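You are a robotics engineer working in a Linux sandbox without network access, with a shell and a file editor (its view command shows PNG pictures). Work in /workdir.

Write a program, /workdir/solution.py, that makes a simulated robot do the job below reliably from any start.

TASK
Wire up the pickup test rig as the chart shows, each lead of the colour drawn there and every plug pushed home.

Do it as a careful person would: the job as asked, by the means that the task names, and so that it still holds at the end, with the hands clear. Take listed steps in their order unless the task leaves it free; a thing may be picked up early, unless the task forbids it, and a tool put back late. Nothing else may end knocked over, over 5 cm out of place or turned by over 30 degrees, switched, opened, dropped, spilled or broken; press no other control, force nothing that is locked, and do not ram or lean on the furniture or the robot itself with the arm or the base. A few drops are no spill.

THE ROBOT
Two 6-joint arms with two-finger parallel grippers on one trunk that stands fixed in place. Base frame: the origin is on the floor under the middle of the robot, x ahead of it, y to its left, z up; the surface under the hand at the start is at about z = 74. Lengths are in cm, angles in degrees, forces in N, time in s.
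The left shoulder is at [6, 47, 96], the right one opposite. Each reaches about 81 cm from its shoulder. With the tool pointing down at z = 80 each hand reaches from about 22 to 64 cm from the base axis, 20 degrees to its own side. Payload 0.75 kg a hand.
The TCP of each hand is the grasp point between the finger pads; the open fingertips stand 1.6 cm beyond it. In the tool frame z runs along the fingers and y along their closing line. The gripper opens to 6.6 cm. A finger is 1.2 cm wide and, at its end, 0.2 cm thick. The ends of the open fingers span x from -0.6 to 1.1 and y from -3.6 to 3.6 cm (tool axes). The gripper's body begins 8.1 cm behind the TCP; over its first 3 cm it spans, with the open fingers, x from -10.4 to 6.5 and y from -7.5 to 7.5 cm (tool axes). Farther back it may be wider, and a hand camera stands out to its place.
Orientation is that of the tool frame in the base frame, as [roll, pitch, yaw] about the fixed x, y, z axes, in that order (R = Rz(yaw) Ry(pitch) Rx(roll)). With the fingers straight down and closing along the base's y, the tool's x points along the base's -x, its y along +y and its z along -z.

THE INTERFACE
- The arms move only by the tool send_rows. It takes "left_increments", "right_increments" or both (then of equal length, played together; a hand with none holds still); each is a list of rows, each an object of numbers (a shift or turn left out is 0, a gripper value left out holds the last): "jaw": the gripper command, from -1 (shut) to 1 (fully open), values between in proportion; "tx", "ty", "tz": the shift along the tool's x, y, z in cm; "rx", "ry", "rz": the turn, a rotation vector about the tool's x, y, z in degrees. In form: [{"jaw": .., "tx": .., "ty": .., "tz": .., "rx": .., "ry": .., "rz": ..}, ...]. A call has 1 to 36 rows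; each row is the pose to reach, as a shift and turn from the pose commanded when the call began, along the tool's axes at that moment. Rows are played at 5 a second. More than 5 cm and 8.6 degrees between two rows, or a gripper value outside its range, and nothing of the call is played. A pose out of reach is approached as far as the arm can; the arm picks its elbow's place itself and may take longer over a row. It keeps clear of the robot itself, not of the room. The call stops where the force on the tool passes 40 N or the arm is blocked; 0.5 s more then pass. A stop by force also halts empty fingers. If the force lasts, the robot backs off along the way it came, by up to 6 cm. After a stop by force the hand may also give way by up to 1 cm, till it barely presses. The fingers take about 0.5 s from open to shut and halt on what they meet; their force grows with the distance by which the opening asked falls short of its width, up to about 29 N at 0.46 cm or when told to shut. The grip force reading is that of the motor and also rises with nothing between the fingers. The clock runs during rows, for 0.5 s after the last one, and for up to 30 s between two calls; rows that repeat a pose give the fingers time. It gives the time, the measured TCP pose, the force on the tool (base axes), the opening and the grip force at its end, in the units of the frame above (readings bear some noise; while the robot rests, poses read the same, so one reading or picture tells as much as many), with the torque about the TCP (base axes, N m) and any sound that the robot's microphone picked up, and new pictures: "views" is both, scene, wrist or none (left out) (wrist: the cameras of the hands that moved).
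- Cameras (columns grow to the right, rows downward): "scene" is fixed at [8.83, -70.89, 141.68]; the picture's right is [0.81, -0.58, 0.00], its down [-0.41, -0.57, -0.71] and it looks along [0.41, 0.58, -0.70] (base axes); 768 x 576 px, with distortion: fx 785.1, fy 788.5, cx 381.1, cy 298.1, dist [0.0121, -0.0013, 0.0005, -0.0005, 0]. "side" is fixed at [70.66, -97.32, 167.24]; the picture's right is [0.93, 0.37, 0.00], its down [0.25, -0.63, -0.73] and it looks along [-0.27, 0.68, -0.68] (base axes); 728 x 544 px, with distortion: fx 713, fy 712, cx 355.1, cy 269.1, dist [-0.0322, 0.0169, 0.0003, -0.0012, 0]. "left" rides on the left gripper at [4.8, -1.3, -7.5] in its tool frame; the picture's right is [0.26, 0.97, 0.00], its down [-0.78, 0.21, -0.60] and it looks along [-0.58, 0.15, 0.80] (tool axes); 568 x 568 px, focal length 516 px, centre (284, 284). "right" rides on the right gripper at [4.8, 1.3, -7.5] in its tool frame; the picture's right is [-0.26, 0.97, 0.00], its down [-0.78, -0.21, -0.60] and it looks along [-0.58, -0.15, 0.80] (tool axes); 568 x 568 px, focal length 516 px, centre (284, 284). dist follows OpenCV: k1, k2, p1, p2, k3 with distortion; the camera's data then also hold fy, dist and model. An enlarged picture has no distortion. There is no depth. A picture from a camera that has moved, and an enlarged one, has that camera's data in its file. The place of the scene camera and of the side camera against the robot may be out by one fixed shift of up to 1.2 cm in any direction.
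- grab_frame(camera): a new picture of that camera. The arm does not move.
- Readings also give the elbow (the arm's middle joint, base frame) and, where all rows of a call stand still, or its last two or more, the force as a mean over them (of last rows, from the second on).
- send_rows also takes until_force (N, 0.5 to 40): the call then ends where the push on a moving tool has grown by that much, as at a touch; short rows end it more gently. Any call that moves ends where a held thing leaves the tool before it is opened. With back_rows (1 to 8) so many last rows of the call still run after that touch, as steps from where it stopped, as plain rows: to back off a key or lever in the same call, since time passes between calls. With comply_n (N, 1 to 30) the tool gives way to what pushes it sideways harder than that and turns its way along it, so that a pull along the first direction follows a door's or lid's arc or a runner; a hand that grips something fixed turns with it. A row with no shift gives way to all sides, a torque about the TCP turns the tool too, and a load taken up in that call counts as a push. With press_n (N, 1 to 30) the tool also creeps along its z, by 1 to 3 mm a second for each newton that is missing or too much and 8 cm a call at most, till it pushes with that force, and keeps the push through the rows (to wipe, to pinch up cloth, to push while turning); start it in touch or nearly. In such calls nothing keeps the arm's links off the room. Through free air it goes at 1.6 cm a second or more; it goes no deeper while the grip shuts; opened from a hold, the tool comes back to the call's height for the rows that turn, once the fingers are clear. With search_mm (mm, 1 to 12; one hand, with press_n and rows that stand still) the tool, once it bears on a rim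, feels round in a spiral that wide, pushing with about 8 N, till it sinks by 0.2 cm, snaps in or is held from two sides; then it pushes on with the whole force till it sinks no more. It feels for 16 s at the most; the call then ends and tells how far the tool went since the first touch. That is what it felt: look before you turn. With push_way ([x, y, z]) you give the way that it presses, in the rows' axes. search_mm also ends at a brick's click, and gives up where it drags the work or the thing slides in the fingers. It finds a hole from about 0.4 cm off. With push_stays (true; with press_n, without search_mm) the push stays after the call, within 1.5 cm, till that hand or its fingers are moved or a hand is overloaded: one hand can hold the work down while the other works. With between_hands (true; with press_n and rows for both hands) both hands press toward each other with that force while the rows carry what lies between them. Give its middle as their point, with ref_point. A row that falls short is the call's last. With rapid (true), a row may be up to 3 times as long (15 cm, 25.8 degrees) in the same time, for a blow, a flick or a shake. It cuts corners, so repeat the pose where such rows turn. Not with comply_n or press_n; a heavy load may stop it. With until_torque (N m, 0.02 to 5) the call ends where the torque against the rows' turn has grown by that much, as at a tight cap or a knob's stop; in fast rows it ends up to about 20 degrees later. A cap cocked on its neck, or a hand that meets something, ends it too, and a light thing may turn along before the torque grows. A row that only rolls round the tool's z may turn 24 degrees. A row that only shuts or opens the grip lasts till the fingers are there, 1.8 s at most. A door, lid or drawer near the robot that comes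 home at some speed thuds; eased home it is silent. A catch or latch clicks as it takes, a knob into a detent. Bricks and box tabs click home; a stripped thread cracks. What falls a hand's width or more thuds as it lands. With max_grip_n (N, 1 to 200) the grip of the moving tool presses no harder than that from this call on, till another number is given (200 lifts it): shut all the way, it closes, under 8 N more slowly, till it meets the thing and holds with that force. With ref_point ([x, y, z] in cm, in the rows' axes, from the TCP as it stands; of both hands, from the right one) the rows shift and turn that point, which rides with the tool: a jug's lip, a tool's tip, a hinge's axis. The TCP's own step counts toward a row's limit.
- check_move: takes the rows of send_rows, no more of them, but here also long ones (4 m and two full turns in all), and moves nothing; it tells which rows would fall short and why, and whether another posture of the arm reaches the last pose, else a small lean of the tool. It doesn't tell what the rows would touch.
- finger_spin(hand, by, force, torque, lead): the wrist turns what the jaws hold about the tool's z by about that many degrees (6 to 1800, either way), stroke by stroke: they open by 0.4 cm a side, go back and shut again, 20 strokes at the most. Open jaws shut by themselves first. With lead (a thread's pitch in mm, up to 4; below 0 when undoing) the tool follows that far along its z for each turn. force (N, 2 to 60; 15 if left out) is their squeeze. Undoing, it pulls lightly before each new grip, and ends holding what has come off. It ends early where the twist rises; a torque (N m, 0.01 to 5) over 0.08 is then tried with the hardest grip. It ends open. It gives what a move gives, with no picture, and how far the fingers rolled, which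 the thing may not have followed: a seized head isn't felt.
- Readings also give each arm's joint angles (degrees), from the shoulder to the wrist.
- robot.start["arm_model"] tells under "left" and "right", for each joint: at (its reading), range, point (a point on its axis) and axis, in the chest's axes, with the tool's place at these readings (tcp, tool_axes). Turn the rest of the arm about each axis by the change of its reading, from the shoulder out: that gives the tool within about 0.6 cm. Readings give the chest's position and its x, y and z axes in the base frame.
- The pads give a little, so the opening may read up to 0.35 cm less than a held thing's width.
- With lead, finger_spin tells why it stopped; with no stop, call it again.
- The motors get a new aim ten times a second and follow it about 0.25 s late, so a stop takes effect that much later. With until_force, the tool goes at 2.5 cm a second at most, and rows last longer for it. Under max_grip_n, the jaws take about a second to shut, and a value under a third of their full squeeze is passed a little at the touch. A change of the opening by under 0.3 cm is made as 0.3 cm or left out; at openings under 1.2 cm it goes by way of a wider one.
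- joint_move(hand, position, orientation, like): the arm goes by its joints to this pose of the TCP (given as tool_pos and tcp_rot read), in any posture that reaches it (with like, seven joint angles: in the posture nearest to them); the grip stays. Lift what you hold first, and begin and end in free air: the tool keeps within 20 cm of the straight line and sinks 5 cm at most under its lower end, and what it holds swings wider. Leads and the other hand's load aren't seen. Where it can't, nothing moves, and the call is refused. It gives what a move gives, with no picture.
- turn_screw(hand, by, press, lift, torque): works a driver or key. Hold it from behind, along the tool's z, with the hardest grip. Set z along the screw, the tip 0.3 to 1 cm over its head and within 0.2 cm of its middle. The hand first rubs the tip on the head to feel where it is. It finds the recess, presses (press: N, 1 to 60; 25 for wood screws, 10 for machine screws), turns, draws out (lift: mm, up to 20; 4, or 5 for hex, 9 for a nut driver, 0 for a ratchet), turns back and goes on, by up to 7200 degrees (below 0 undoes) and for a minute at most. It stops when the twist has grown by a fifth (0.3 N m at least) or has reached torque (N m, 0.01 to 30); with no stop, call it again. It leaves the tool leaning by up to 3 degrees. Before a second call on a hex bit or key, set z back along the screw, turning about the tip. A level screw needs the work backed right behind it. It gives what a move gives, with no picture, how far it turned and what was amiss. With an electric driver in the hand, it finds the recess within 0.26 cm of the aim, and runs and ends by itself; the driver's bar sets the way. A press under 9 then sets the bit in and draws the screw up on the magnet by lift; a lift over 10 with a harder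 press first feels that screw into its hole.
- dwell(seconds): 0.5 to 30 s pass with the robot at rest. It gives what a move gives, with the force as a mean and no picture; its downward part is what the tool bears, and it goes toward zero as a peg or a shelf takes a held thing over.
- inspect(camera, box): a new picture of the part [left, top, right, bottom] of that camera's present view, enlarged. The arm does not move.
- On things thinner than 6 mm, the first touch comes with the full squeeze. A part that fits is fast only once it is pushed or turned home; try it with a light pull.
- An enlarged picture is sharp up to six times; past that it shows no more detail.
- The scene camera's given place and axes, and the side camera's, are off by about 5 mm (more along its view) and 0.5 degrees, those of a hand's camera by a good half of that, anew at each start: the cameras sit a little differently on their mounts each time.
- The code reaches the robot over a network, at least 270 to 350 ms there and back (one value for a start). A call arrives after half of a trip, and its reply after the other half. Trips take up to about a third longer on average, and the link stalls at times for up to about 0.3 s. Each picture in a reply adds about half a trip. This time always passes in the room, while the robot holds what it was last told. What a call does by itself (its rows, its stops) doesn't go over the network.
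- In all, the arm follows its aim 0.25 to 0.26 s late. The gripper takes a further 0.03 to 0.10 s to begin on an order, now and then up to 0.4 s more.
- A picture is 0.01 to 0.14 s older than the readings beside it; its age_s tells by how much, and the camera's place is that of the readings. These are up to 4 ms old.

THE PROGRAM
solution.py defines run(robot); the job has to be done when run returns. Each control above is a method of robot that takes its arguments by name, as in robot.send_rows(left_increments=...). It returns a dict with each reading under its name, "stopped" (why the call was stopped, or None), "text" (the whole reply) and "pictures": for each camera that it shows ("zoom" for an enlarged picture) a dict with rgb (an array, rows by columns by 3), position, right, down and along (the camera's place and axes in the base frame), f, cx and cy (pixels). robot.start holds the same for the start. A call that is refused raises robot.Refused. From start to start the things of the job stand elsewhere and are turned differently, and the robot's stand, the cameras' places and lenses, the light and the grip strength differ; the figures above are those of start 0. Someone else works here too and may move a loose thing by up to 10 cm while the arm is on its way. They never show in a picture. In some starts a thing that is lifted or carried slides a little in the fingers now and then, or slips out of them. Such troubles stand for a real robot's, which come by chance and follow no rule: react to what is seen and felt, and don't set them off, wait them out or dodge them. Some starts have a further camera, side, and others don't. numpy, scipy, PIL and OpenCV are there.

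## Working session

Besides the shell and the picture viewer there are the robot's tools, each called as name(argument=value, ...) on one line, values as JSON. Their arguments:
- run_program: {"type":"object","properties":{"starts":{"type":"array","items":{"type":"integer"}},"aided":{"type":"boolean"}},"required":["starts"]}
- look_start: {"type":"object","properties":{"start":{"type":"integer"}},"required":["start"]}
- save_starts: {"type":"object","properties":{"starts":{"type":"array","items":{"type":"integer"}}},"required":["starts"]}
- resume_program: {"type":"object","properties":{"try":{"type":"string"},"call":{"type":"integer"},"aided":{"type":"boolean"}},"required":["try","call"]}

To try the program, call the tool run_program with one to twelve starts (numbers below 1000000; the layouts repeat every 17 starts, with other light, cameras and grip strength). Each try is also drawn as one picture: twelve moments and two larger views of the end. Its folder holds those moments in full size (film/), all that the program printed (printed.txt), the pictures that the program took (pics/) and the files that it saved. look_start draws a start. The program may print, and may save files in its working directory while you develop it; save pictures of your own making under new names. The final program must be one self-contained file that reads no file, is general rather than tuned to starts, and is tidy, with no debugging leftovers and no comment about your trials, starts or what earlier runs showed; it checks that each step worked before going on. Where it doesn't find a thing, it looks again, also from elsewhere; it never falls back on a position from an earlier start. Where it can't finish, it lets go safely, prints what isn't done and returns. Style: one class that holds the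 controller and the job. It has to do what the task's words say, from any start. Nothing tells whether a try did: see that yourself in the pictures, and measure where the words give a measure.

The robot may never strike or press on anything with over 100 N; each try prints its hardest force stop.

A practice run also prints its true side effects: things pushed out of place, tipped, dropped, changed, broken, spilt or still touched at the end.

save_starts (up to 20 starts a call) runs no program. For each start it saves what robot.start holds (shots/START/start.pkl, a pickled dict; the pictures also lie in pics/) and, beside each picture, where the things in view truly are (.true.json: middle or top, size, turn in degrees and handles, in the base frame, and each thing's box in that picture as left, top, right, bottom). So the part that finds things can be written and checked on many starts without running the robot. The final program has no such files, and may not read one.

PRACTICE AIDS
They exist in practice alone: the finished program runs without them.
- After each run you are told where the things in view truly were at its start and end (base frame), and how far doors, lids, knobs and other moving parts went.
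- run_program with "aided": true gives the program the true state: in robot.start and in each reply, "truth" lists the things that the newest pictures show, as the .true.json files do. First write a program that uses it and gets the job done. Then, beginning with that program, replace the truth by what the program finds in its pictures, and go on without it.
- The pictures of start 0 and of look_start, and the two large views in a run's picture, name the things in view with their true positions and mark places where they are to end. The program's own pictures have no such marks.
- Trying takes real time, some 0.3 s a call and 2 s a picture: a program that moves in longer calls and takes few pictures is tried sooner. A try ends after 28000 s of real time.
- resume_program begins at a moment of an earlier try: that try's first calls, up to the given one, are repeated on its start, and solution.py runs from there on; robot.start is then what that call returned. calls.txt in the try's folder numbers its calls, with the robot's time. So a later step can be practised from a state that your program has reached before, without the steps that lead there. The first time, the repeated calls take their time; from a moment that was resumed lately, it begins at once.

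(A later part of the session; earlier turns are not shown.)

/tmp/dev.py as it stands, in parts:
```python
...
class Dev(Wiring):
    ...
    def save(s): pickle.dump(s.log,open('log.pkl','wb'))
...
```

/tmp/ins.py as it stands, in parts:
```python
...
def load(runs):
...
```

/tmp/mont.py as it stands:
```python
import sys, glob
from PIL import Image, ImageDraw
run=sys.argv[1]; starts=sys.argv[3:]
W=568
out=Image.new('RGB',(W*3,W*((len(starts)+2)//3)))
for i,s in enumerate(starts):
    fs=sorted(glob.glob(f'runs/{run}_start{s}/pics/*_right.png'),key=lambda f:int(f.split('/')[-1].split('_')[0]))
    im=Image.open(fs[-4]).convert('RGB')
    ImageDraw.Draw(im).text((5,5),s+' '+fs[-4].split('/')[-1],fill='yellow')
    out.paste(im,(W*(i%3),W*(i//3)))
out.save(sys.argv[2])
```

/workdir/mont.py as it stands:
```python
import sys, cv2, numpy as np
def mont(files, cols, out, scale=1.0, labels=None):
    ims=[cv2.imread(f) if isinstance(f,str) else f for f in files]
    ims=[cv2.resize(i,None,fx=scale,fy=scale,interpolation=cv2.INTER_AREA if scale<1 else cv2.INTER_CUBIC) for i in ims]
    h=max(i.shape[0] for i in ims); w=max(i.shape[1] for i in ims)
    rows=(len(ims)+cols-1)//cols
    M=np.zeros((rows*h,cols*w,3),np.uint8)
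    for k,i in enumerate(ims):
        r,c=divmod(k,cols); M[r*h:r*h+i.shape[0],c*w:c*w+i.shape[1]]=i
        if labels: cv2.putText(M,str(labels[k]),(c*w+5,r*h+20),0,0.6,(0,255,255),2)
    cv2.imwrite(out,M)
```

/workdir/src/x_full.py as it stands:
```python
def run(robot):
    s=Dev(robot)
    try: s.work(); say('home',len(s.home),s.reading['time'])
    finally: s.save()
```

run_program(starts=[212,213,214,215,216,228,229,230,231,232,233,236])

```text
start 212: the program ran to its end; ended at 1856 s after 687 calls; force stops 0; side effects: none; picture: runs/059_start212/film.png
truly, at the start (base frame, cm): blue lead middle [56.1, 32.7, 74.3]; blue plug middle [56.0, 23.2, 74.6], turned 123.0 degrees; blue plug middle [52.1, 24.0, 74.6], turned 34.0 degrees; yellow lead middle [45.4, 34.1, 74.3]; yellow plug middle [47.1, 24.7, 74.6], turned 112.0 degrees; yellow plug middle [43.1, 24.8, 74.6], turned 121.0 degrees; red lead middle [36.0, 30.4, 74.3]; red plug middle [38.8, 21.6, 74.6], turned 145.0 degrees; red plug middle [34.8, 21.2, 74.6], turned 141.0 degrees; black lead middle [25.4, 33.2, 74.3]; black plug middle [28.8, 24.3, 74.6], turned 147.0 degrees; black plug middle [24.9, 23.7, 74.6], turned 128.0 degrees; green lead middle [58.6, -32.2, 74.3]; green plug middle [55.0, -23.4, 74.6], turned 82.0 degrees; green plug middle [51.7, -25.6, 74.6], turned 170.0 degrees; black lead middle [45.3, -33.5, 74.3]
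truly, at the end (base frame, cm): blue lead middle [47.6, 3.1, 86.7]; blue plug middle [41.1, 2.1, 79.3], turned 92.0 degrees; blue plug middle [51.7, 9.5, 79.3], turned 106.0 degrees; yellow lead middle [46.7, -5.3, 86.9]; yellow plug middle [41.1, -2.7, 79.3], turned 88.0 degrees; yellow plug middle [51.7, -1.5, 79.3], turned 102.0 degrees; red lead middle [35.6, 9.7, 87.8]; red plug middle [30.3, 11.9, 79.5], turned 99.0 degrees; red plug middle [41.1, 11.0, 79.5], turned 103.0 degrees; black lead middle [28.3, 5.7, 87.0]; black plug middle [30.3, 0.9, 79.3], turned 86.0 degrees; black plug middle [30.3, 7.1, 79.3], turned 91.0 degrees; green lead middle [46.9, -7.5, 87.2]; green plug middle [41.1, -7.5, 79.3], turned 79.0 degrees; green plug middle [51.7, -12.5, 79.3], turned 74.0 degrees; black lead middle [28.3, -8.4, 87.1]

start 213: the program ran to its end; ended at 1892 s after 699 calls; force stops 0; side effects: none; picture: runs/059_start213/film.png
truly, at the start (base frame, cm): blue lead middle [64.9, 30.2, 74.3]; blue plug middle [67.3, 21.0, 74.6], turned 138.0 degrees; blue plug middle [63.3, 20.8, 74.6], turned 50.0 degrees; yellow lead middle [58.0, 34.4, 74.3]; yellow plug middle [58.4, 24.9, 74.6], turned 105.0 degrees; yellow plug middle [54.4, 25.6, 74.6], turned 114.0 degrees; red lead middle [45.1, 33.1, 74.3]; red plug middle [48.3, 24.4, 74.6], turned 148.0 degrees; red plug middle [44.3, 23.8, 74.6], turned 144.0 degrees; black lead middle [34.6, 29.5, 74.3]; black plug middle [36.8, 20.2, 74.6], turned 139.0 degrees; black plug middle [32.8, 20.2, 74.6], turned 121.0 degrees; green lead middle [60.7, -39.7, 74.3]; green plug middle [59.9, -30.6, 74.6], turned 40.0 degrees; green plug middle [56.0, -31.3, 74.6], turned 127.0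 degrees; black lead middle [50.2, -33.8, 74.3]
truly, at the end (base frame, cm): blue lead middle [57.6, 3.3, 86.9]; blue plug middle [51.1, 2.1, 79.3], turned 104.0 degrees; blue plug middle [61.7, 9.5, 79.3], turned 109.0 degrees; yellow lead middle [56.6, -4.8, 87.4]; yellow plug middle [51.1, -2.7, 79.3], turned 102.0 degrees; yellow plug middle [61.7, -1.5, 79.3], turned 122.0 degrees; red lead middle [45.8, 9.6, 87.8]; red plug middle [40.3, 11.9, 79.5], turned 104.0 degrees; red plug middle [51.1, 11.0, 79.5], turned 106.0 degrees; black lead middle [37.9, 5.4, 86.9]; black plug middle [40.3, 0.9, 79.3], turned 91.0 degrees; black plug middle [40.3, 7.1, 79.3], turned 100.0 degrees; green lead middle [56.6, -8.2, 87.6]; green plug middle [51.1, -7.5, 79.3], turned 71.0 degrees; green plug middle [61.7, -12.5, 79.3], turned 72.0 degrees; black lead middle [38.9, -8.0, 87.7]

start 214: the program ran to its end; ended at 2020 s after 725 calls; force stops 0; side effects: none; picture: runs/059_start214/film.png
truly, at the start (base frame, cm): blue lead middle [64.9, 39.2, 74.3]; blue plug middle [63.0, 29.9, 74.6], turned -10.0 degrees; blue plug middle [61.8, 30.8, 74.6], turned 158.0 degrees; yellow lead middle [54.3, 35.3, 74.3]; yellow plug middle [52.4, 26.1, 74.6], turned 30.0 degrees; yellow plug middle [48.8, 27.4, 74.6], turned 20.0 degrees; red lead middle [44.0, 37.1, 74.3]; red plug middle [44.4, 27.8, 74.6], turned 130.0 degrees; red plug middle [40.4, 28.5, 74.6], turned 126.0 degrees; black lead middle [33.8, 38.3, 74.3]; black plug middle [33.8, 28.7, 74.6], turned 126.0 degrees; black plug middle [29.9, 29.6, 74.6], turned 107.0 degrees; green lead middle [57.4, -32.0, 74.3]; green plug middle [60.1, -22.8, 74.6], turned 44.0 degrees;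 green plug middle [56.1, -22.5, 74.6], turned 131.0 degrees; black lead middle [47.7, -30.7, 74.3]
truly, at the end (base frame, cm): blue lead middle [50.9, 9.7, 87.6]; blue plug middle [46.1, 7.1, 79.3], turned -80.0 degrees; yellow lead middle [51.9, -0.2, 87.1]; yellow plug middle [46.1, 2.3, 79.3], turned 97.0 degrees; yellow plug middle [56.7, 3.5, 79.3], turned 109.0 degrees; red lead middle [40.6, 14.8, 87.9]; red plug middle [35.3, 16.9, 79.5], turned 109.0 degrees; red plug middle [46.1, 16.0, 79.5], turned 107.0 degrees; black lead middle [33.4, 10.3, 87.4]; black plug middle [35.3, 5.9, 79.3], turned 95.0 degrees; black plug middle [35.3, 12.1, 79.3], turned 100.0 degrees; green lead middle [52.0, -2.8, 87.4]; green plug middle [46.1, -2.5, 79.3], turned 80.0 degrees; green plug middle [56.7, -7.5, 79.3], turned 70.0 degrees; black lead middle [33.2, -3.6, 86.9]; black plug middle [35.3, 1.1, 79.3], turned 90.0 degrees
blue lead: the plug is no longer there

start 215: the program ran to its end; ended at 1968 s after 719 calls; force stops 0; side effects: none; picture: runs/059_start215/film.png
truly, at the start (base frame, cm): blue lead middle [72.2, 29.6, 74.3]; blue plug middle [68.4, 20.8, 74.6], turned 101.0 degrees; blue plug middle [65.2, 23.1, 74.6], turned 12.0 degrees; yellow lead middle [56.2, 34.8, 74.3]; yellow plug middle [59.7, 25.9, 74.6], turned 124.0 degrees; yellow plug middle [55.8, 25.3, 74.6], turned 132.0 degrees; red lead middle [46.7, 33.2, 74.3]; red plug middle [51.3, 25.2, 74.6], turned 158.0 degrees; red plug middle [47.5, 23.9, 74.6], turned 154.0 degrees; black lead middle [39.2, 31.1, 74.3]; black plug middle [38.8, 21.6, 74.6], turned 124.0 degrees; black plug middle [34.9, 22.6, 74.6], turned 107.0 degrees; green lead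 middle [65.3, -37.2, 74.3]; green plug middle [62.7, -28.0, 74.6], turned 76.0 degrees; green plug middle [59.2, -29.9, 74.6], turned 163.0 degrees; black lead middle [53.2, -33.7, 74.3]
truly, at the end (base frame, cm): blue lead middle [57.6, 3.3, 86.9]; blue plug middle [51.1, 2.1, 79.3], turned 104.0 degrees; blue plug middle [61.7, 9.5, 79.3], turned 110.0 degrees; yellow lead middle [57.0, -3.8, 87.8]; yellow plug middle [51.1, -2.7, 79.3], turned 101.0 degrees; yellow plug middle [61.7, -1.5, 79.3], turned 126.0 degrees; red lead middle [45.7, 9.8, 87.9]; red plug middle [40.3, 11.9, 79.5], turned 103.0 degrees; red plug middle [51.1, 11.0, 79.5], turned 110.0 degrees; black lead middle [38.3, 5.4, 87.2]; black plug middle [40.3, 0.9, 79.3], turned 96.0 degrees; black plug middle [40.3, 7.1, 79.3], turned 100.0 degrees; green lead middle [57.2, -7.2, 86.9]; green plug middle [51.1, -7.5, 79.3], turned 77.0 degrees; green plug middle [61.7, -12.5, 79.3], turned 74.0 degrees; black lead middle [38.5, -8.5, 87.2]

start 216: the program ran to its end; ended at 1875 s after 697 calls; force stops 0; side effects: none; picture: runs/059_start216/film.png
truly, at the start (base frame, cm): blue lead middle [73.4, 41.3, 74.3]; blue plug middle [70.3, 32.3, 74.6], turned 105.0 degrees; blue plug middle [66.9, 34.4, 74.6], turned 16.0 degrees; yellow lead middle [61.4, 42.2, 74.3]; yellow plug middle [58.7, 33.1, 74.6], turned 86.0 degrees; yellow plug middle [55.2, 34.9, 74.6], turned 95.0 degrees; red lead middle [46.8, 44.3, 74.3]; red plug middle [50.2, 35.6, 74.6], turned 149.0 degrees; red plug middle [46.2, 35.1, 74.6], turned 145.0 degrees; black lead middle [35.1, 44.6, 74.3]; black plug middle [38.3, 35.6, 74.6], turned 146.0 degrees; black plug middle [34.3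, 35.1, 74.6], turned 127.0 degrees; green lead middle [59.3, -29.1, 74.3]; green plug middle [63.0, -20.3, 74.6], turned 37.0 degrees; green plug middle [59.1, -19.6, 74.6], turned 124.0 degrees; black lead middle [50.6, -24.2, 74.3]
truly, at the end (base frame, cm): blue lead middle [57.8, 13.0, 86.6]; blue plug middle [51.1, 12.1, 79.3], turned 107.0 degrees; blue plug middle [61.7, 19.5, 79.3], turned 109.0 degrees; yellow lead middle [57.0, 4.9, 87.1]; yellow plug middle [51.1, 7.3, 79.3], turned 108.0 degrees; yellow plug middle [61.7, 8.5, 79.3], turned 109.0 degrees; red lead middle [45.7, 19.9, 87.9]; red plug middle [40.3, 21.9, 79.5], turned 108.0 degrees; red plug middle [51.1, 21.0, 79.5], turned 112.0 degrees; black lead middle [39.1, 14.9, 87.8]; black plug middle [40.3, 10.9, 79.3], turned 104.0 degrees; black plug middle [40.3, 17.1, 79.3], turned 108.0 degrees; green lead middle [57.2, 2.2, 87.4]; green plug middle [51.1, 2.5, 79.3], turned 79.0 degrees; green plug middle [61.7, -2.5, 79.3], turned 70.0 degrees; black lead middle [45.4, -2.2, 87.7]

start 228: the program ran to its end; ended at 1941 s after 714 calls; force stops 0; side effects: none; picture: runs/059_start228/film.png
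truly, at the start (base frame, cm): blue lead middle [67.1, 43.4, 74.3]; blue plug middle [70.0, 34.3, 74.6], turned 142.0 degrees; blue plug middle [66.0, 33.9, 74.6], turned 53.0 degrees; yellow lead middle [54.4, 39.9, 74.3]; yellow plug middle [58.9, 31.5, 74.6], turned 150.0 degrees; yellow plug middle [55.0, 30.3, 74.6], turned 156.0 degrees; red lead middle [51.7, 42.2, 74.5]; red plug middle [50.7, 32.9, 74.6], turned -174.0 degrees; red plug middle [47.0, 34.4, 74.6], turned 159.0 degrees; black lead middle [35.5, 45.0, 74.3]; black plug middle [41.4, 37.4, 74.6], turned 164.0 degrees; black plug middle [37.8, 35.7, 74.6], turned 145.0 degrees; green lead middle [68.1, -22.8, 74.3]; green plug middle [68.0, -13.3, 74.6], turned 61.0 degrees; green plug middle [64.1, -14.2, 74.6], turned 148.0 degrees; black lead middle [61.4, -23.9, 74.3]
truly, at the end (base frame, cm): blue lead middle [57.6, 12.9, 86.6]; blue plug middle [51.1, 12.1, 79.3], turned 107.0 degrees; blue plug middle [61.7, 19.5, 79.3], turned 108.0 degrees; yellow lead middle [56.9, 4.9, 87.1]; yellow plug middle [51.1, 7.3, 79.3], turned 103.0 degrees; yellow plug middle [61.7, 8.5, 79.3], turned 109.0 degrees; red lead middle [45.8, 19.9, 87.9]; red plug middle [40.3, 21.9, 79.5], turned 110.0 degrees; red plug middle [51.1, 21.0, 79.5], turned 110.0 degrees; black lead middle [38.9, 15.1, 87.8]; black plug middle [40.3, 10.9, 79.3], turned 98.0 degrees; black plug middle [40.3, 17.1, 79.3], turned 109.0 degrees; green lead middle [57.1, 2.3, 87.3]; green plug middle [51.1, 2.5, 79.3], turned 74.0 degrees; green plug middle [61.7, -2.5, 79.3], turned 64.0 degrees; black lead middle [45.4, -2.3, 87.7]

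start 229: the program ran to its end; ended at 1948 s after 738 calls; force stops 0; side effects: none; picture: runs/059_start229/film.png
truly, at the start (base frame, cm): blue lead middle [56.1, 32.7, 74.3]; blue plug middle [56.0, 23.2, 74.6], turned 123.0 degrees; blue plug middle [52.1, 24.0, 74.6], turned 34.0 degrees; yellow lead middle [45.4, 34.1, 74.3]; yellow plug middle [47.1, 24.7, 74.6], turned 112.0 degrees; yellow plug middle [43.1, 24.8, 74.6], turned 121.0 degrees; red lead middle [36.0, 30.4, 74.3]; red plug middle [38.8, 21.6, 74.6], turned 145.0 degrees; red plug middle [34.8, 21.2, 74.6], turned 141.0 degrees; black lead middle [25.4, 33.2, 74.3]; black plug middle [28.8, 24.3, 74.6], turned 147.0 degrees; black plug middle [24.9, 23.7, 74.6], turned 128.0 degrees; green lead middle [58.6, -32.2, 74.3]; green plug middle [55.0, -23.4, 74.6], turned 82.0 degrees; green plug middle [51.7, -25.6, 74.6], turned 170.0 degrees; black lead middle [45.3, -33.5, 74.3]
truly, at the end (base frame, cm): blue lead middle [47.5, 3.1, 86.8]; blue plug middle [41.1, 2.1, 79.3], turned 93.0 degrees; blue plug middle [51.7, 9.5, 79.3], turned 104.0 degrees; yellow lead middle [46.7, -5.2, 87.0]; yellow plug middle [41.1, -2.7, 79.3], turned 89.0 degrees; yellow plug middle [51.7, -1.5, 79.3], turned 101.0 degrees; red lead middle [35.7, 9.5, 87.7]; red plug middle [30.3, 11.9, 79.5], turned 98.0 degrees; red plug middle [41.1, 11.0, 79.5], turned 103.0 degrees; black lead middle [28.2, 5.9, 86.7]; black plug middle [30.3, 0.9, 79.3], turned 87.0 degrees; black plug middle [30.3, 7.1, 79.3], turned 90.0 degrees; green lead middle [46.8, -7.6, 87.3]; green plug middle [41.1, -7.5, 79.3], turned 77.0 degrees; green plug middle [51.7, -12.5, 79.3], turned 75.0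 degrees; black lead middle [28.2, -8.6, 86.9]

start 230: the program ran to its end; ended at 1972 s after 720 calls; force stops 0; side effects: none; picture: runs/059_start230/film.png
truly, at the start (base frame, cm): blue lead middle [64.9, 30.2, 74.3]; blue plug middle [67.3, 21.0, 74.6], turned 138.0 degrees; blue plug middle [63.3, 20.8, 74.6], turned 50.0 degrees; yellow lead middle [58.0, 34.4, 74.3]; yellow plug middle [58.4, 24.9, 74.6], turned 105.0 degrees; yellow plug middle [54.4, 25.6, 74.6], turned 114.0 degrees; red lead middle [45.1, 33.1, 74.3]; red plug middle [48.3, 24.4, 74.6], turned 148.0 degrees; red plug middle [44.3, 23.8, 74.6], turned 144.0 degrees; black lead middle [34.6, 29.5, 74.3]; black plug middle [36.8, 20.2, 74.6], turned 139.0 degrees; black plug middle [32.8, 20.2, 74.6], turned 121.0 degrees; green lead middle [60.7, -39.7, 74.3]; green plug middle [59.9, -30.6, 74.6], turned 40.0 degrees; green plug middle [56.0, -31.3, 74.6], turned 127.0 degrees; black lead middle [50.2, -33.8, 74.3]
truly, at the end (base frame, cm): blue lead middle [57.6, 3.3, 86.9]; blue plug middle [51.1, 2.1, 79.3], turned 105.0 degrees; blue plug middle [61.7, 9.5, 79.3], turned 109.0 degrees; yellow lead middle [56.6, -4.8, 87.4]; yellow plug middle [51.1, -2.7, 79.3], turned 96.0 degrees; yellow plug middle [61.7, -1.5, 79.3], turned 122.0 degrees; red lead middle [45.4, 9.7, 87.7]; red plug middle [40.3, 11.9, 79.5], turned 103.0 degrees; red plug middle [51.1, 11.0, 79.5], turned 106.0 degrees; black lead middle [38.1, 5.6, 87.0]; black plug middle [40.3, 0.9, 79.3], turned 91.0 degrees; black plug middle [40.3, 7.1, 79.3], turned 101.0 degrees; green lead middle [56.7, -8.1, 87.6]; green plug middle [51.1, -7.5, 79.3], turned 71.0 degrees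; green plug middle [61.7, -12.5, 79.3], turned 73.0 degrees; black lead middle [38.4, -8.2, 87.4]

start 231: the program ran to its end; ended at 2006 s after 739 calls; force stops 0; side effects: none; picture: runs/059_start231/film.png
truly, at the start (base frame, cm): blue lead middle [64.9, 39.3, 74.3]; blue plug middle [63.0, 29.9, 74.6], turned -10.0 degrees; blue plug middle [61.8, 30.8, 74.6], turned 158.0 degrees; yellow lead middle [54.3, 35.3, 74.3]; yellow plug middle [52.4, 26.1, 74.6], turned 30.0 degrees; yellow plug middle [48.8, 27.5, 74.6], turned 20.0 degrees; red lead middle [44.0, 37.1, 74.3]; red plug middle [44.4, 27.8, 74.6], turned 131.0 degrees; red plug middle [40.4, 28.5, 74.6], turned 126.0 degrees; black lead middle [33.8, 38.3, 74.3]; black plug middle [33.8, 28.7, 74.6], turned 126.0 degrees; black plug middle [29.9, 29.6, 74.6], turned 107.0 degrees; green lead middle [57.5, -31.9, 74.3]; green plug middle [60.1, -22.8, 74.6], turned 44.0 degrees; green plug middle [56.2, -22.5, 74.6], turned 131.0 degrees; black lead middle [47.7, -30.7, 74.3]
truly, at the end (base frame, cm): blue lead middle [49.8, 11.6, 85.4]; blue plug middle [56.7, 14.5, 79.3], turned 106.0 degrees; blue plug middle [46.1, 7.1, 79.3], turned -2.0 degrees; yellow lead middle [51.9, -0.1, 87.1]; yellow plug middle [46.1, 2.3, 79.3], turned 97.0 degrees; yellow plug middle [56.7, 3.5, 79.3], turned 109.0 degrees; red lead middle [40.6, 14.9, 87.9]; red plug middle [35.3, 16.9, 79.5], turned 108.0 degrees; red plug middle [46.1, 16.0, 79.6], turned 108.0 degrees; black lead middle [33.0, 10.3, 87.1]; black plug middle [35.3, 5.9, 79.3], turned 96.0 degrees; black plug middle [35.3, 12.1, 79.3], turned 100.0 degrees; green lead middle [51.9, -2.7, 87.3]; green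 plug middle [46.1, -2.5, 79.3], turned 78.0 degrees; green plug middle [56.7, -7.5, 79.3], turned 69.0 degrees; black lead middle [33.3, -3.3, 87.3]
blue lead: the plug is no longer there

start 232: the program ran to its end; ended at 1926 s after 717 calls; force stops 0; side effects: none; picture: runs/059_start232/film.png
truly, at the start (base frame, cm): blue lead middle [72.2, 29.6, 74.3]; blue plug middle [68.4, 20.8, 74.6], turned 101.0 degrees; blue plug middle [65.2, 23.1, 74.6], turned 12.0 degrees; yellow lead middle [56.2, 34.8, 74.3]; yellow plug middle [59.7, 25.9, 74.6], turned 124.0 degrees; yellow plug middle [55.8, 25.3, 74.6], turned 132.0 degrees; red lead middle [46.7, 33.2, 74.3]; red plug middle [51.3, 25.2, 74.6], turned 158.0 degrees; red plug middle [47.5, 23.9, 74.6], turned 154.0 degrees; black lead middle [39.2, 31.1, 74.3]; black plug middle [38.8, 21.6, 74.6], turned 124.0 degrees; black plug middle [34.9, 22.6, 74.6], turned 107.0 degrees; green lead middle [65.3, -37.2, 74.3]; green plug middle [62.7, -28.0, 74.6], turned 76.0 degrees; green plug middle [59.2, -29.9, 74.6], turned 163.0 degrees; black lead middle [53.2, -33.7, 74.3]
truly, at the end (base frame, cm): blue lead middle [57.8, 3.2, 86.8]; blue plug middle [51.1, 2.1, 79.3], turned 105.0 degrees; yellow lead middle [56.8, -3.8, 87.9]; yellow plug middle [51.1, -2.7, 79.3], turned 101.0 degrees; yellow plug middle [61.7, -1.5, 79.3], turned 127.0 degrees; red lead middle [45.6, 10.1, 87.9]; red plug middle [40.3, 12.0, 79.5], turned 103.0 degrees; red plug middle [51.1, 11.0, 79.5], turned 111.0 degrees; black lead middle [38.2, 5.5, 87.1]; black plug middle [40.3, 0.9, 79.3], turned 97.0 degrees; black plug middle [40.3, 7.1, 79.3], turned 100.0 degrees; green lead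 middle [57.0, -7.3, 87.0]; green plug middle [51.1, -7.5, 79.3], turned 78.0 degrees; green plug middle [61.7, -12.5, 79.3], turned 73.0 degrees; black lead middle [38.1, -8.9, 86.6]; black plug middle [40.3, -3.9, 79.3], turned 88.0 degrees

start 233: the program ran to its end; ended at 2010 s after 721 calls; force stops 0; side effects: none; picture: runs/059_start233/film.png
truly, at the start (base frame, cm): blue lead middle [73.4, 41.3, 74.3]; blue plug middle [70.3, 32.3, 74.6], turned 105.0 degrees; blue plug middle [66.9, 34.4, 74.6], turned 16.0 degrees; yellow lead middle [61.4, 42.2, 74.3]; yellow plug middle [58.7, 33.1, 74.6], turned 86.0 degrees; yellow plug middle [55.2, 34.9, 74.6], turned 95.0 degrees; red lead middle [46.8, 44.3, 74.3]; red plug middle [50.2, 35.6, 74.6], turned 149.0 degrees; red plug middle [46.2, 35.1, 74.6], turned 145.0 degrees; black lead middle [35.1, 44.6, 74.3]; black plug middle [38.3, 35.6, 74.6], turned 146.0 degrees; black plug middle [34.3, 35.1, 74.6], turned 127.0 degrees; green lead middle [59.3, -29.1, 74.3]; green plug middle [63.0, -20.3, 74.6], turned 37.0 degrees; green plug middle [59.1, -19.6, 74.6], turned 124.0 degrees; black lead middle [50.6, -24.2, 74.3]
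truly, at the end (base frame, cm): blue lead middle [57.5, 13.2, 86.9]; blue plug middle [51.1, 12.1, 79.3], turned 106.0 degrees; blue plug middle [61.7, 19.5, 79.3], turned 108.0 degrees; yellow lead middle [56.9, 4.9, 87.1]; yellow plug middle [51.1, 7.3, 79.3], turned 107.0 degrees; yellow plug middle [61.7, 8.5, 79.3], turned 108.0 degrees; red lead middle [45.8, 19.8, 87.8]; red plug middle [40.4, 21.9, 79.5], turned 108.0 degrees; red plug middle [51.1, 21.0, 79.5], turned 109.0 degrees; black lead middle [39.2, 14.9, 88.0]; black plug middle [40.3, 10.9, 79.3], turned 102.0 degrees; black plug middle [40.3, 17.1, 79.3], turned 108.0 degrees; green lead middle [57.0, 2.3, 87.3]; green plug middle [51.1, 2.5, 79.3], turned 79.0 degrees; green plug middle [61.7, -2.5, 79.3], turned 71.0 degrees; black lead middle [38.4, 1.5, 87.1]

start 236: the program ran to its end; ended at 1995 s after 777 calls; force stops 0; side effects: none; picture: runs/059_start236/film.png
truly, at the start (base frame, cm): blue lead middle [63.3, 40.7, 74.3]; blue plug middle [68.6, 32.8, 74.6], turned 158.0 degrees; blue plug middle [64.9, 31.3, 74.6], turned 69.0 degrees; yellow lead middle [54.4, 41.6, 74.3]; yellow plug middle [57.0, 32.4, 74.6], turned 121.0 degrees; yellow plug middle [53.0, 32.2, 74.6], turned 128.0 degrees; red lead middle [47.7, 40.9, 74.3]; red plug middle [48.5, 31.7, 74.6], turned 133.0 degrees; red plug middle [44.6, 32.1, 74.6], turned 129.0 degrees; black lead middle [36.3, 42.6, 74.3]; black plug middle [37.7, 33.1, 74.6], turned 134.0 degrees; black plug middle [33.7, 33.4, 74.6], turned 116.0 degrees; green lead middle [61.4, -26.0, 74.3]; green plug middle [65.0, -17.2, 74.6], turned 38.0 degrees; green plug middle [61.0, -16.5, 74.6], turned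 126.0 degrees; black lead middle [47.6, -22.5, 74.4]
truly, at the end (base frame, cm): blue lead middle [57.6, 13.1, 86.7]; blue plug middle [51.1, 12.1, 79.3], turned 111.0 degrees; blue plug middle [61.7, 19.5, 79.3], turned 107.0 degrees; yellow lead middle [56.8, 4.8, 87.1]; yellow plug middle [51.1, 7.3, 79.3], turned 107.0 degrees; yellow plug middle [61.7, 8.5, 79.3], turned 108.0 degrees; red lead middle [45.8, 19.7, 87.8]; red plug middle [40.3, 21.9, 79.5], turned 107.0 degrees; red plug middle [51.1, 21.0, 79.5], turned 108.0 degrees; black lead middle [39.4, 14.9, 88.0]; black plug middle [40.3, 10.9, 79.3], turned 101.0 degrees; black plug middle [40.3, 17.1, 79.3], turned 107.0 degrees; green lead middle [57.1, 2.4, 87.3]; green plug middle [51.1, 2.5, 79.3], turned 80.0 degrees; green plug middle [61.7, -2.5, 79.3], turned 71.0 degrees; black lead middle [38.7, -0.2, 84.7]
```

```bash
cd /workdir; for s in 212 213 214 215 216 228 229 230 231 232 233 236; do echo "== $s $(cat runs/059_start$s/printed.txt | tr '\n' ';') joint_moves: $(grep -c joint_move runs/059_start$s/calls.txt)"; done; python3 /tmp/mont.py 059 /tmp/m1.png 212 213 214 215 216 228; python3 /tmp/mont.py 059 /tmp/m2.png 229 230 231 232 233 236
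```

```text
== 212  joint_moves: 7
== 213  joint_moves: 8
== 214 blue lead: the plug is no longer there; joint_moves: 9
== 215  joint_moves: 7
== 216  joint_moves: 7
== 228  joint_moves: 8
== 229  joint_moves: 8
== 230  joint_moves: 7
== 231 blue lead: the plug is no longer there; joint_moves: 9
== 232  joint_moves: 7
== 233  joint_moves: 7
== 236  joint_moves: 9
```

View /tmp/m1.png

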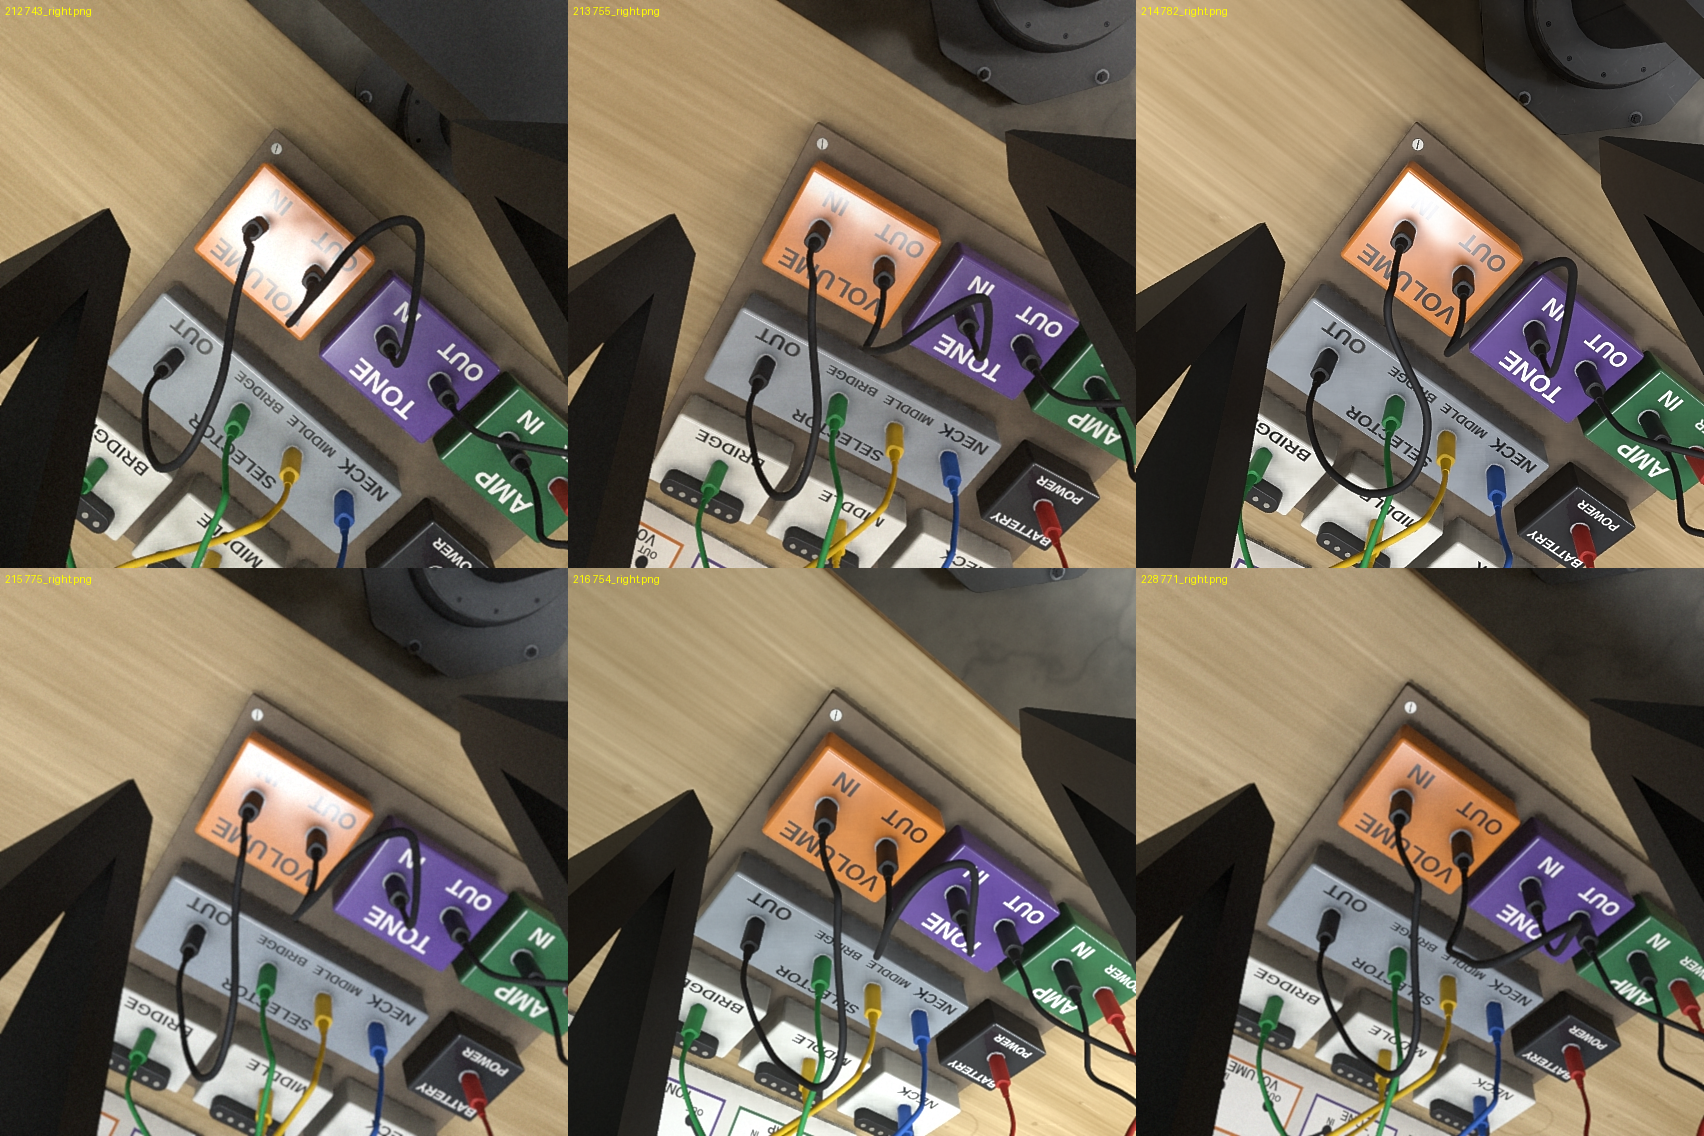

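View /tmp/m2.png

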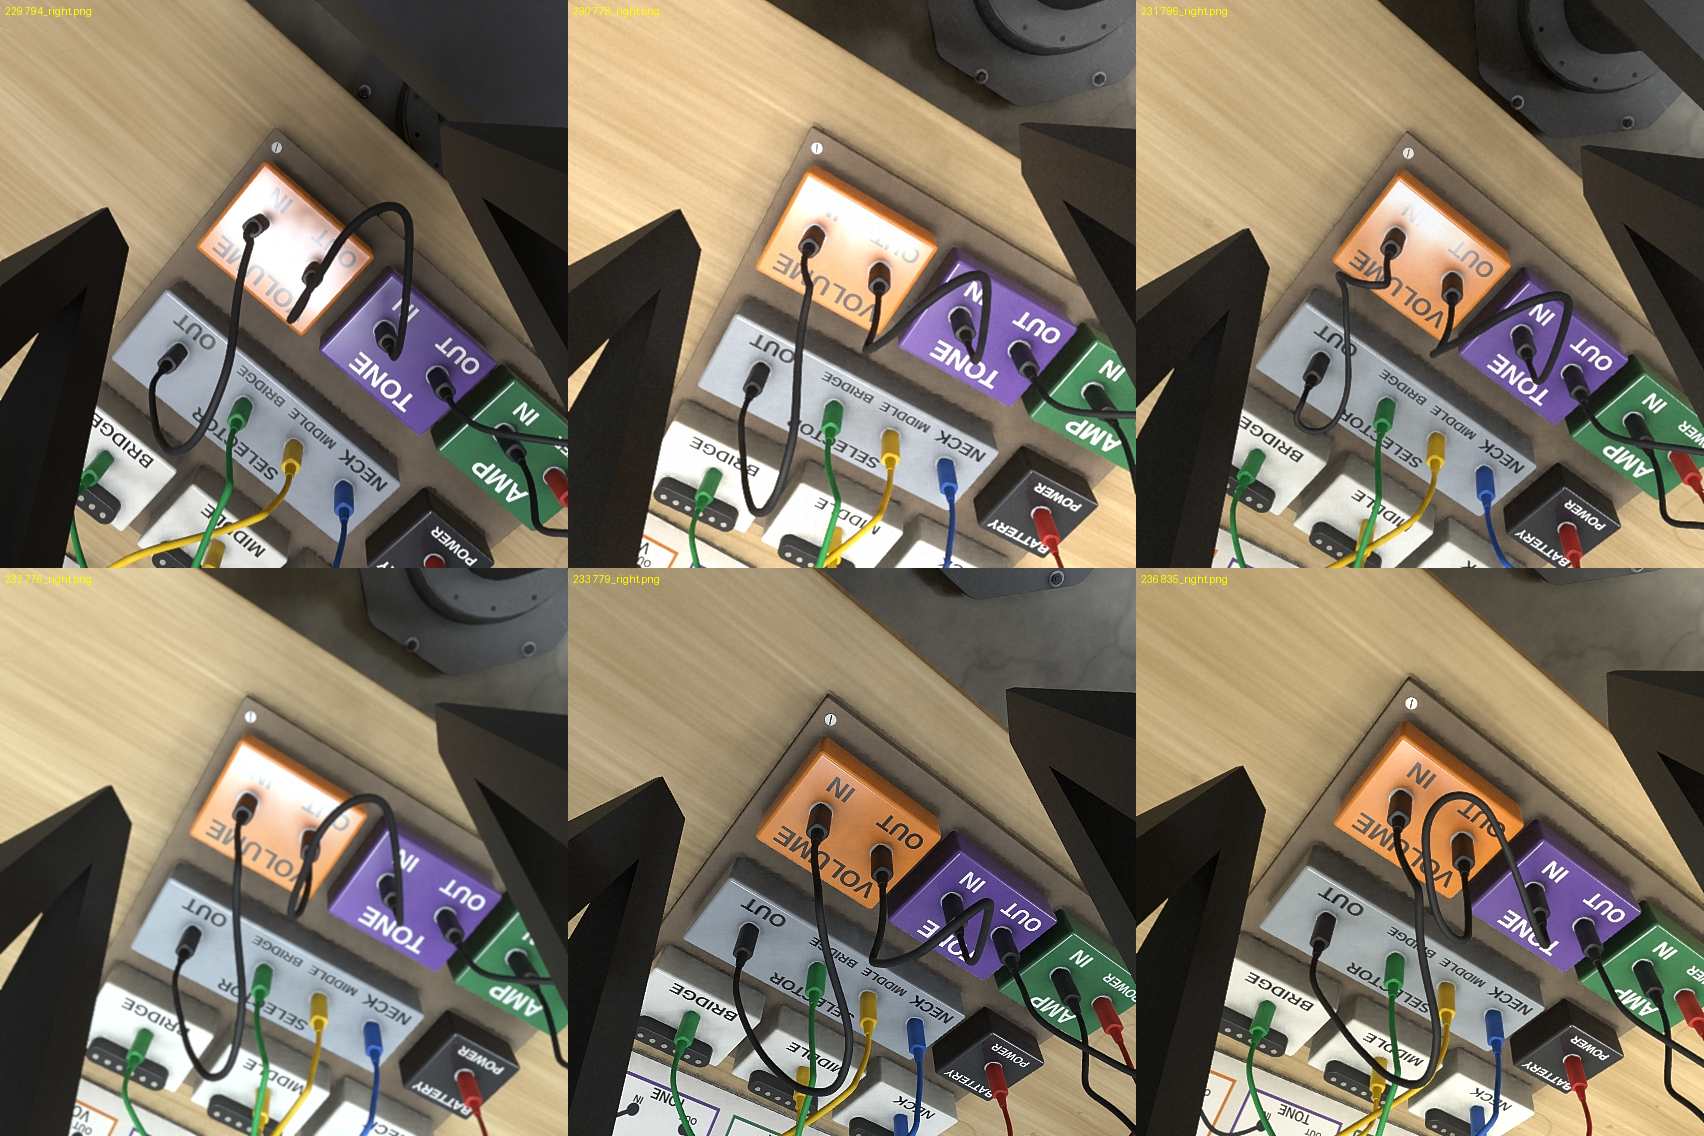

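```bash
cd /workdir; grep -n "no longer there" -B22 solution.py | sed -n 1,40p; python3 - <<'E'
import glob, json
from PIL import Image, ImageDraw
key=lambda f:int(f.split('/')[-1].split('_')[0])
W=568
out=Image.new('RGB',(W*3,W+284*2))
for i,d in enumerate(['058_start209','059_start214','059_start232']):
    fs=sorted(glob.glob(f'runs/{d}/pics/*_left.png'),key=key)
    im=Image.open(fs[-3]).convert('RGB'); ImageDraw.Draw(im).text((5,5),d+' '+fs[-3].split('/')[-1],fill='red'); out.paste(im,(W*i,0))
for r,d in enumerate(['059_start214','059_start231']):
    fs=[f for f in sorted(glob.glob(f'runs/{d}/pics/*_left.png'),key=key) if key(f)>110 and json.load(open(f[:-3]+'json'))['position'][1]>22 and json.load(open(f[:-3]+'json'))['position'][0]>50]
    print([ (key(f),[round(v) for v in json.load(open(f[:-3]+'json'))['position']]) for f in fs[:14]])
    for i,f in enumerate(fs[:6]):
        im=Image.open(f).convert('RGB').resize((284,284),Image.LANCZOS); ImageDraw.Draw(im).text((5,5),f.split('/')[-1],fill='red'); out.paste(im,(284*i,W+284*r))
out.save('/tmp/m1.png')
E
```

```text
1051-        """Takes a plug or its cord, and keeps where the plug is in the tool frame."""
1052-        arm, tool = self.arms[hand], self.tool(hand)
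1053-        middle, axis = moved(inverse(tool), plug.middle), plug.axis @ tool[:3, :3]
1054-        self.grip(hand, 0)
1055-        if grasp == 'plug':
1056-            middle, axis = middle * [1, 0, 1], unit(axis * [1, 0, 1])
1057-            arm.askew = abs(tilt_of(axis) - TILT) > 13
1058-        arm.grasp, arm.plug = grasp, SimpleNamespace(middle=middle, axis=axis)
1059-
1060-    def pick(self, hand, plug):
1061-        """Looks at a lying plug from close by, comes down till the fingertips touch, eases off, and lifts the plug."""
1062-        width, aside, toward_camera = 3.4, 0, unit(self.arms[hand].mounts[0][:3, 3] * [1, 0, 1])
1063-        for lift in (6, 2.5):
1064-            R = self.hold_for(hand, plug)[1]
1065-            if R is None:
1066-                raise RuntimeError('the plug lies out of reach')
1067-            way = dict(via=[plug.middle + UP * 16], near=NEUTRAL, turned_at=.7) if lift == 6 else {}
1068-            p = self.within_reach(hand, R, plug.middle + aside + unit(UP + R @ toward_camera) * lift, TABLE_GRASP)
1069-            view = self.look(hand, self.goto(hand, R, p, TABLE_GRASP, **way, width=width, hold=2, views='wrist'))
1070-            axes = [turn(UP * angle) @ plug.axis for angle in range(-45, 46, 15)]
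1071-            found = find_plugs([view], self.lead.colour, grid(plug.middle, (1.7, 1.7, 0), .2), axes, .4, FLAT)
1072-            if not found:
1073:                raise RuntimeError('the plug is no longer there')
[(164, [64, 34, 91]), (165, [63, 34, 87]), (181, [65, 33, 91]), (183, [65, 33, 88]), (206, [53, 24, 88]), (207, [53, 24, 87]), (209, [53, 24, 85]), (213, [54, 24, 84]), (215, [53, 24, 84]), (216, [53, 24, 84]), (217, [53, 24, 83])]
[(159, [64, 34, 91]), (161, [63, 34, 88]), (176, [64, 33, 91]), (178, [65, 33, 87]), (201, [52, 24, 88]), (202, [53, 24, 87]), (203, [53, 24, 85]), (208, [53, 24, 84]), (210, [53, 24, 84]), (211, [53, 24, 84]), (212, [53, 24, 83]), (245, [51, 24, 95]), (249, [51, 24, 95]), (251, [51, 24, 95])]
```

View /tmp/m1.png

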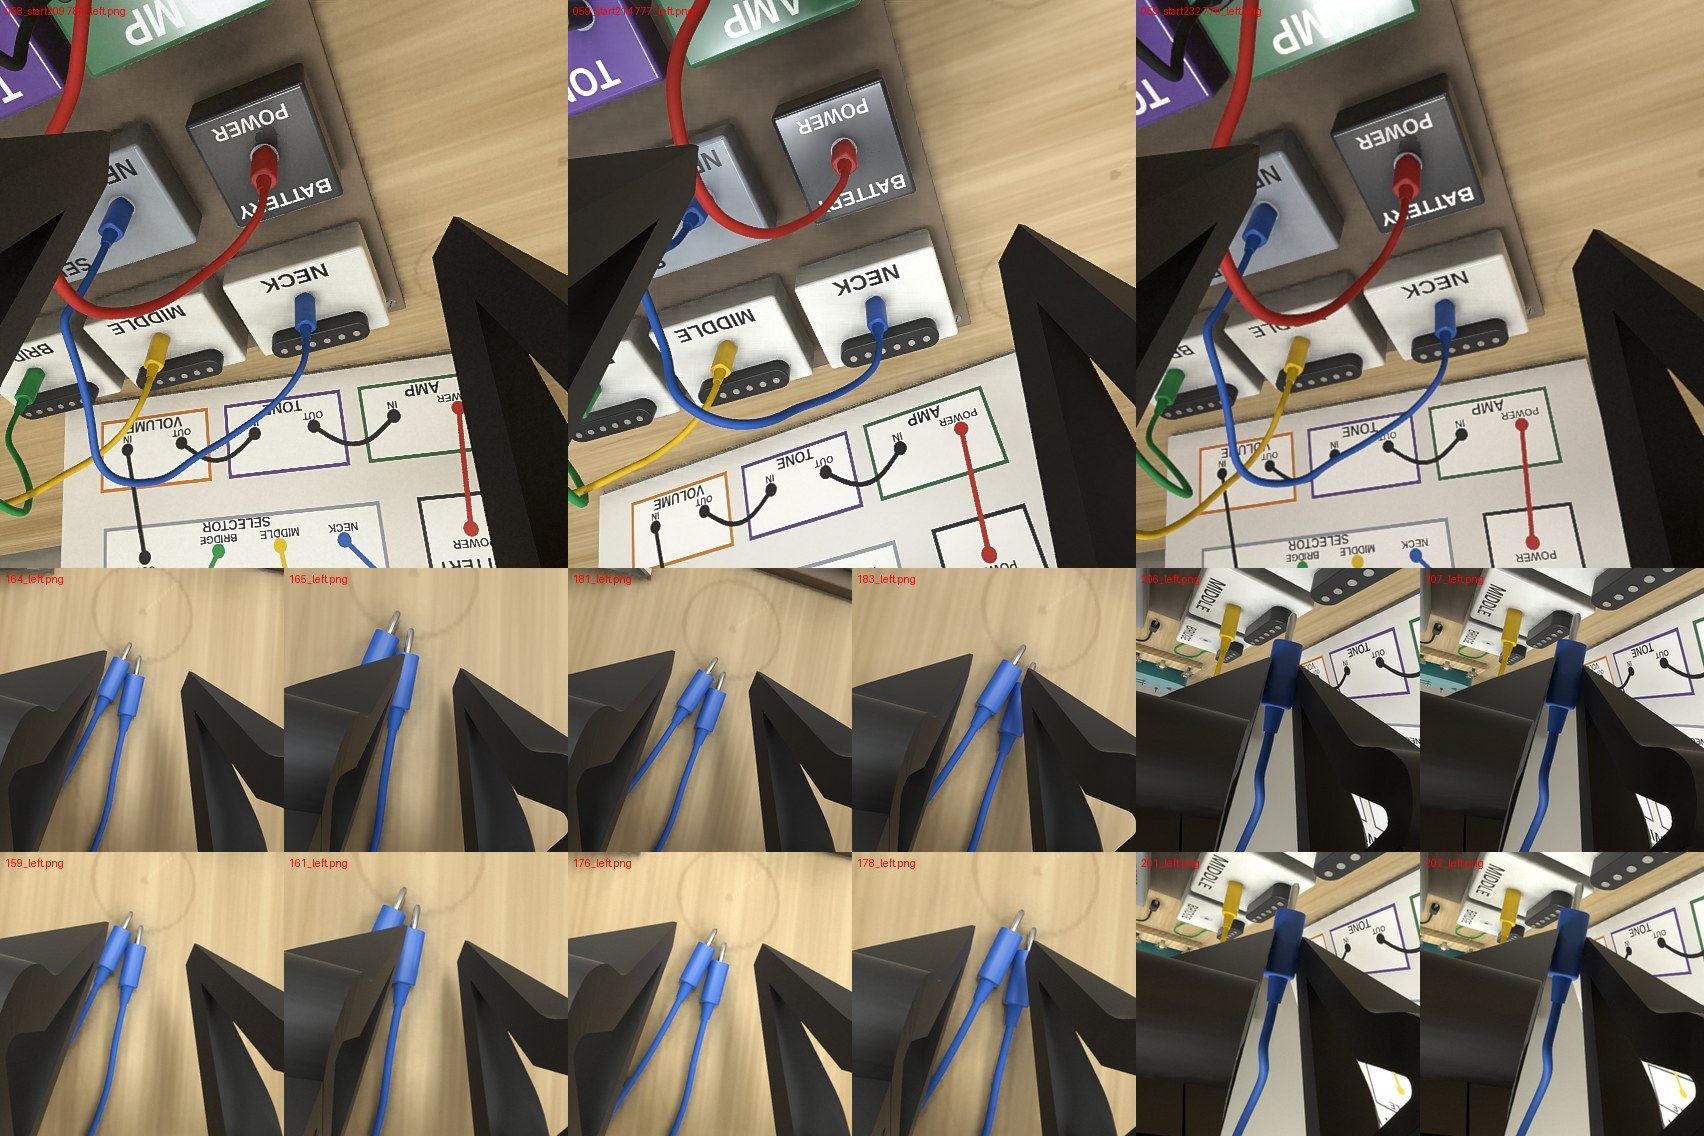

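```bash
cd /workdir; cmp solution.py src/old/solution_058.py && sha256sum solution.py; tail -14 runs/058_start201/calls.txt | tr '\n' ';'; cat > solution.py <<'E'
def run(robot):
    for camera in ('right', 'scene'):
        truth = robot.grab_frame(camera=camera)['truth']
        things = truth if isinstance(truth, list) else [t for ts in truth.values() for t in ts]
        print(camera, len(things))
        for thing in things:
            if 'plug' in str(thing)[:60]:
                print(str(thing)[:110])
E
grep -n "truth" src/d_dev.py src/x_full.py | head -8
```

```text
51c93da3051011eafef27ce6453da7a957171725e44dd70d149822f0e67af16b  solution.py
902 2454.6 s send_rows;903 2455.6 s joint_move;904 2460.9 s send_rows;905 2463.6 s send_rows;906 2466.0 s send_rows;907 2468.7 s send_rows;908 2473.3 s send_rows;909 2474.4 s joint_move;910 2479.5 s send_rows;911 2482.4 s send_rows;912 2484.8 s send_rows;913 2487.5 s send_rows;914 2492.4 s send_rows;915 2493.5 s joint_move;src/d_dev.py:13:        s.log=[('start',{},s.strip(robot.start))]; s.calls=0; s.nview=0; s.nshot=0; s.fixed={}; s.old=None; s.truth=robot.start.get('truth')
src/d_dev.py:24:        if o.get('truth'): s.truth=o['truth']
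src/d_dev.py:26:            odd=[l[:110] for l in o['text'].split('\n') if 'reach' in l or not l.startswith(('left','right','time','chest','stops so','truth'))]
src/d_dev.py:31:        pickle.dump(dict(v.__dict__,rgb=None,call=s.calls,truth=s.truth),open(f'views/{v.n:03d}.pkl','wb')); cv2.imwrite(f'views/{v.n:03d}.png',v.rgb[:,:,::-1])
```

```bash
cd /workdir; python3 - <<'E'
import pickle,glob
f=sorted(glob.glob('runs/056_start*/views/*.pkl'))[-1]
t=pickle.load(open(f,'rb'))['truth']; print(type(t), len(t)); print(str(t)[:500])
E
```

```text
<class 'list'> 16
[{'name': 'blue lead', 'centre': [52.5, 8.3, 87.0], 'corners': [[46.1, 7.1, 82.1], [51.7, 5.3, 90.3], [57.1, 11.3, 86.4], [56.6, 14.5, 82.1]], 'top_z': 90.7}, {'name': 'blue plug', 'centre': [46.1, 7.1, 79.3], 'size': [1.2, 1.2, 5.0], 'yaw': 104.0, 'tilt': 0, 'foot_top_z': [76.8, 81.8]}, {'name': 'blue plug', 'centre': [56.7, 14.5, 79.3], 'size': [1.2, 1.2, 5.0], 'yaw': 112.0, 'tilt': 0, 'foot_top_z': [76.8, 81.8]}, {'name': 'yellow lead', 'centre': [51.7, 0.6, 87.6], 'corners': [[46.1, 2.3, 82.
```

```bash
cd /workdir; cat > solution.py <<'E'
def show(what, reply):
    truth = reply.get('truth') or []
    print(what, len(truth), [(t['name'], t['centre'], t.get('tilt')) for t in truth if t['name'] == 'black plug'])


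def run(robot):
    show('view', robot.grab_frame(camera='right'))
    for box in ([140, 170, 420, 400], [210, 190, 350, 320], [120, 310, 220, 410], [340, 295, 420, 385]):
        show(box, robot.inspect(camera='right', box=box))
    rows = [dict(tx=k * 1.5, ty=-k * 2, tz=k * 1.5) for k in (1, 2, 3, 3)]
    show('near', robot.send_rows(right_increments=rows, views='wrist'))
E
```

```text
(no output)
```

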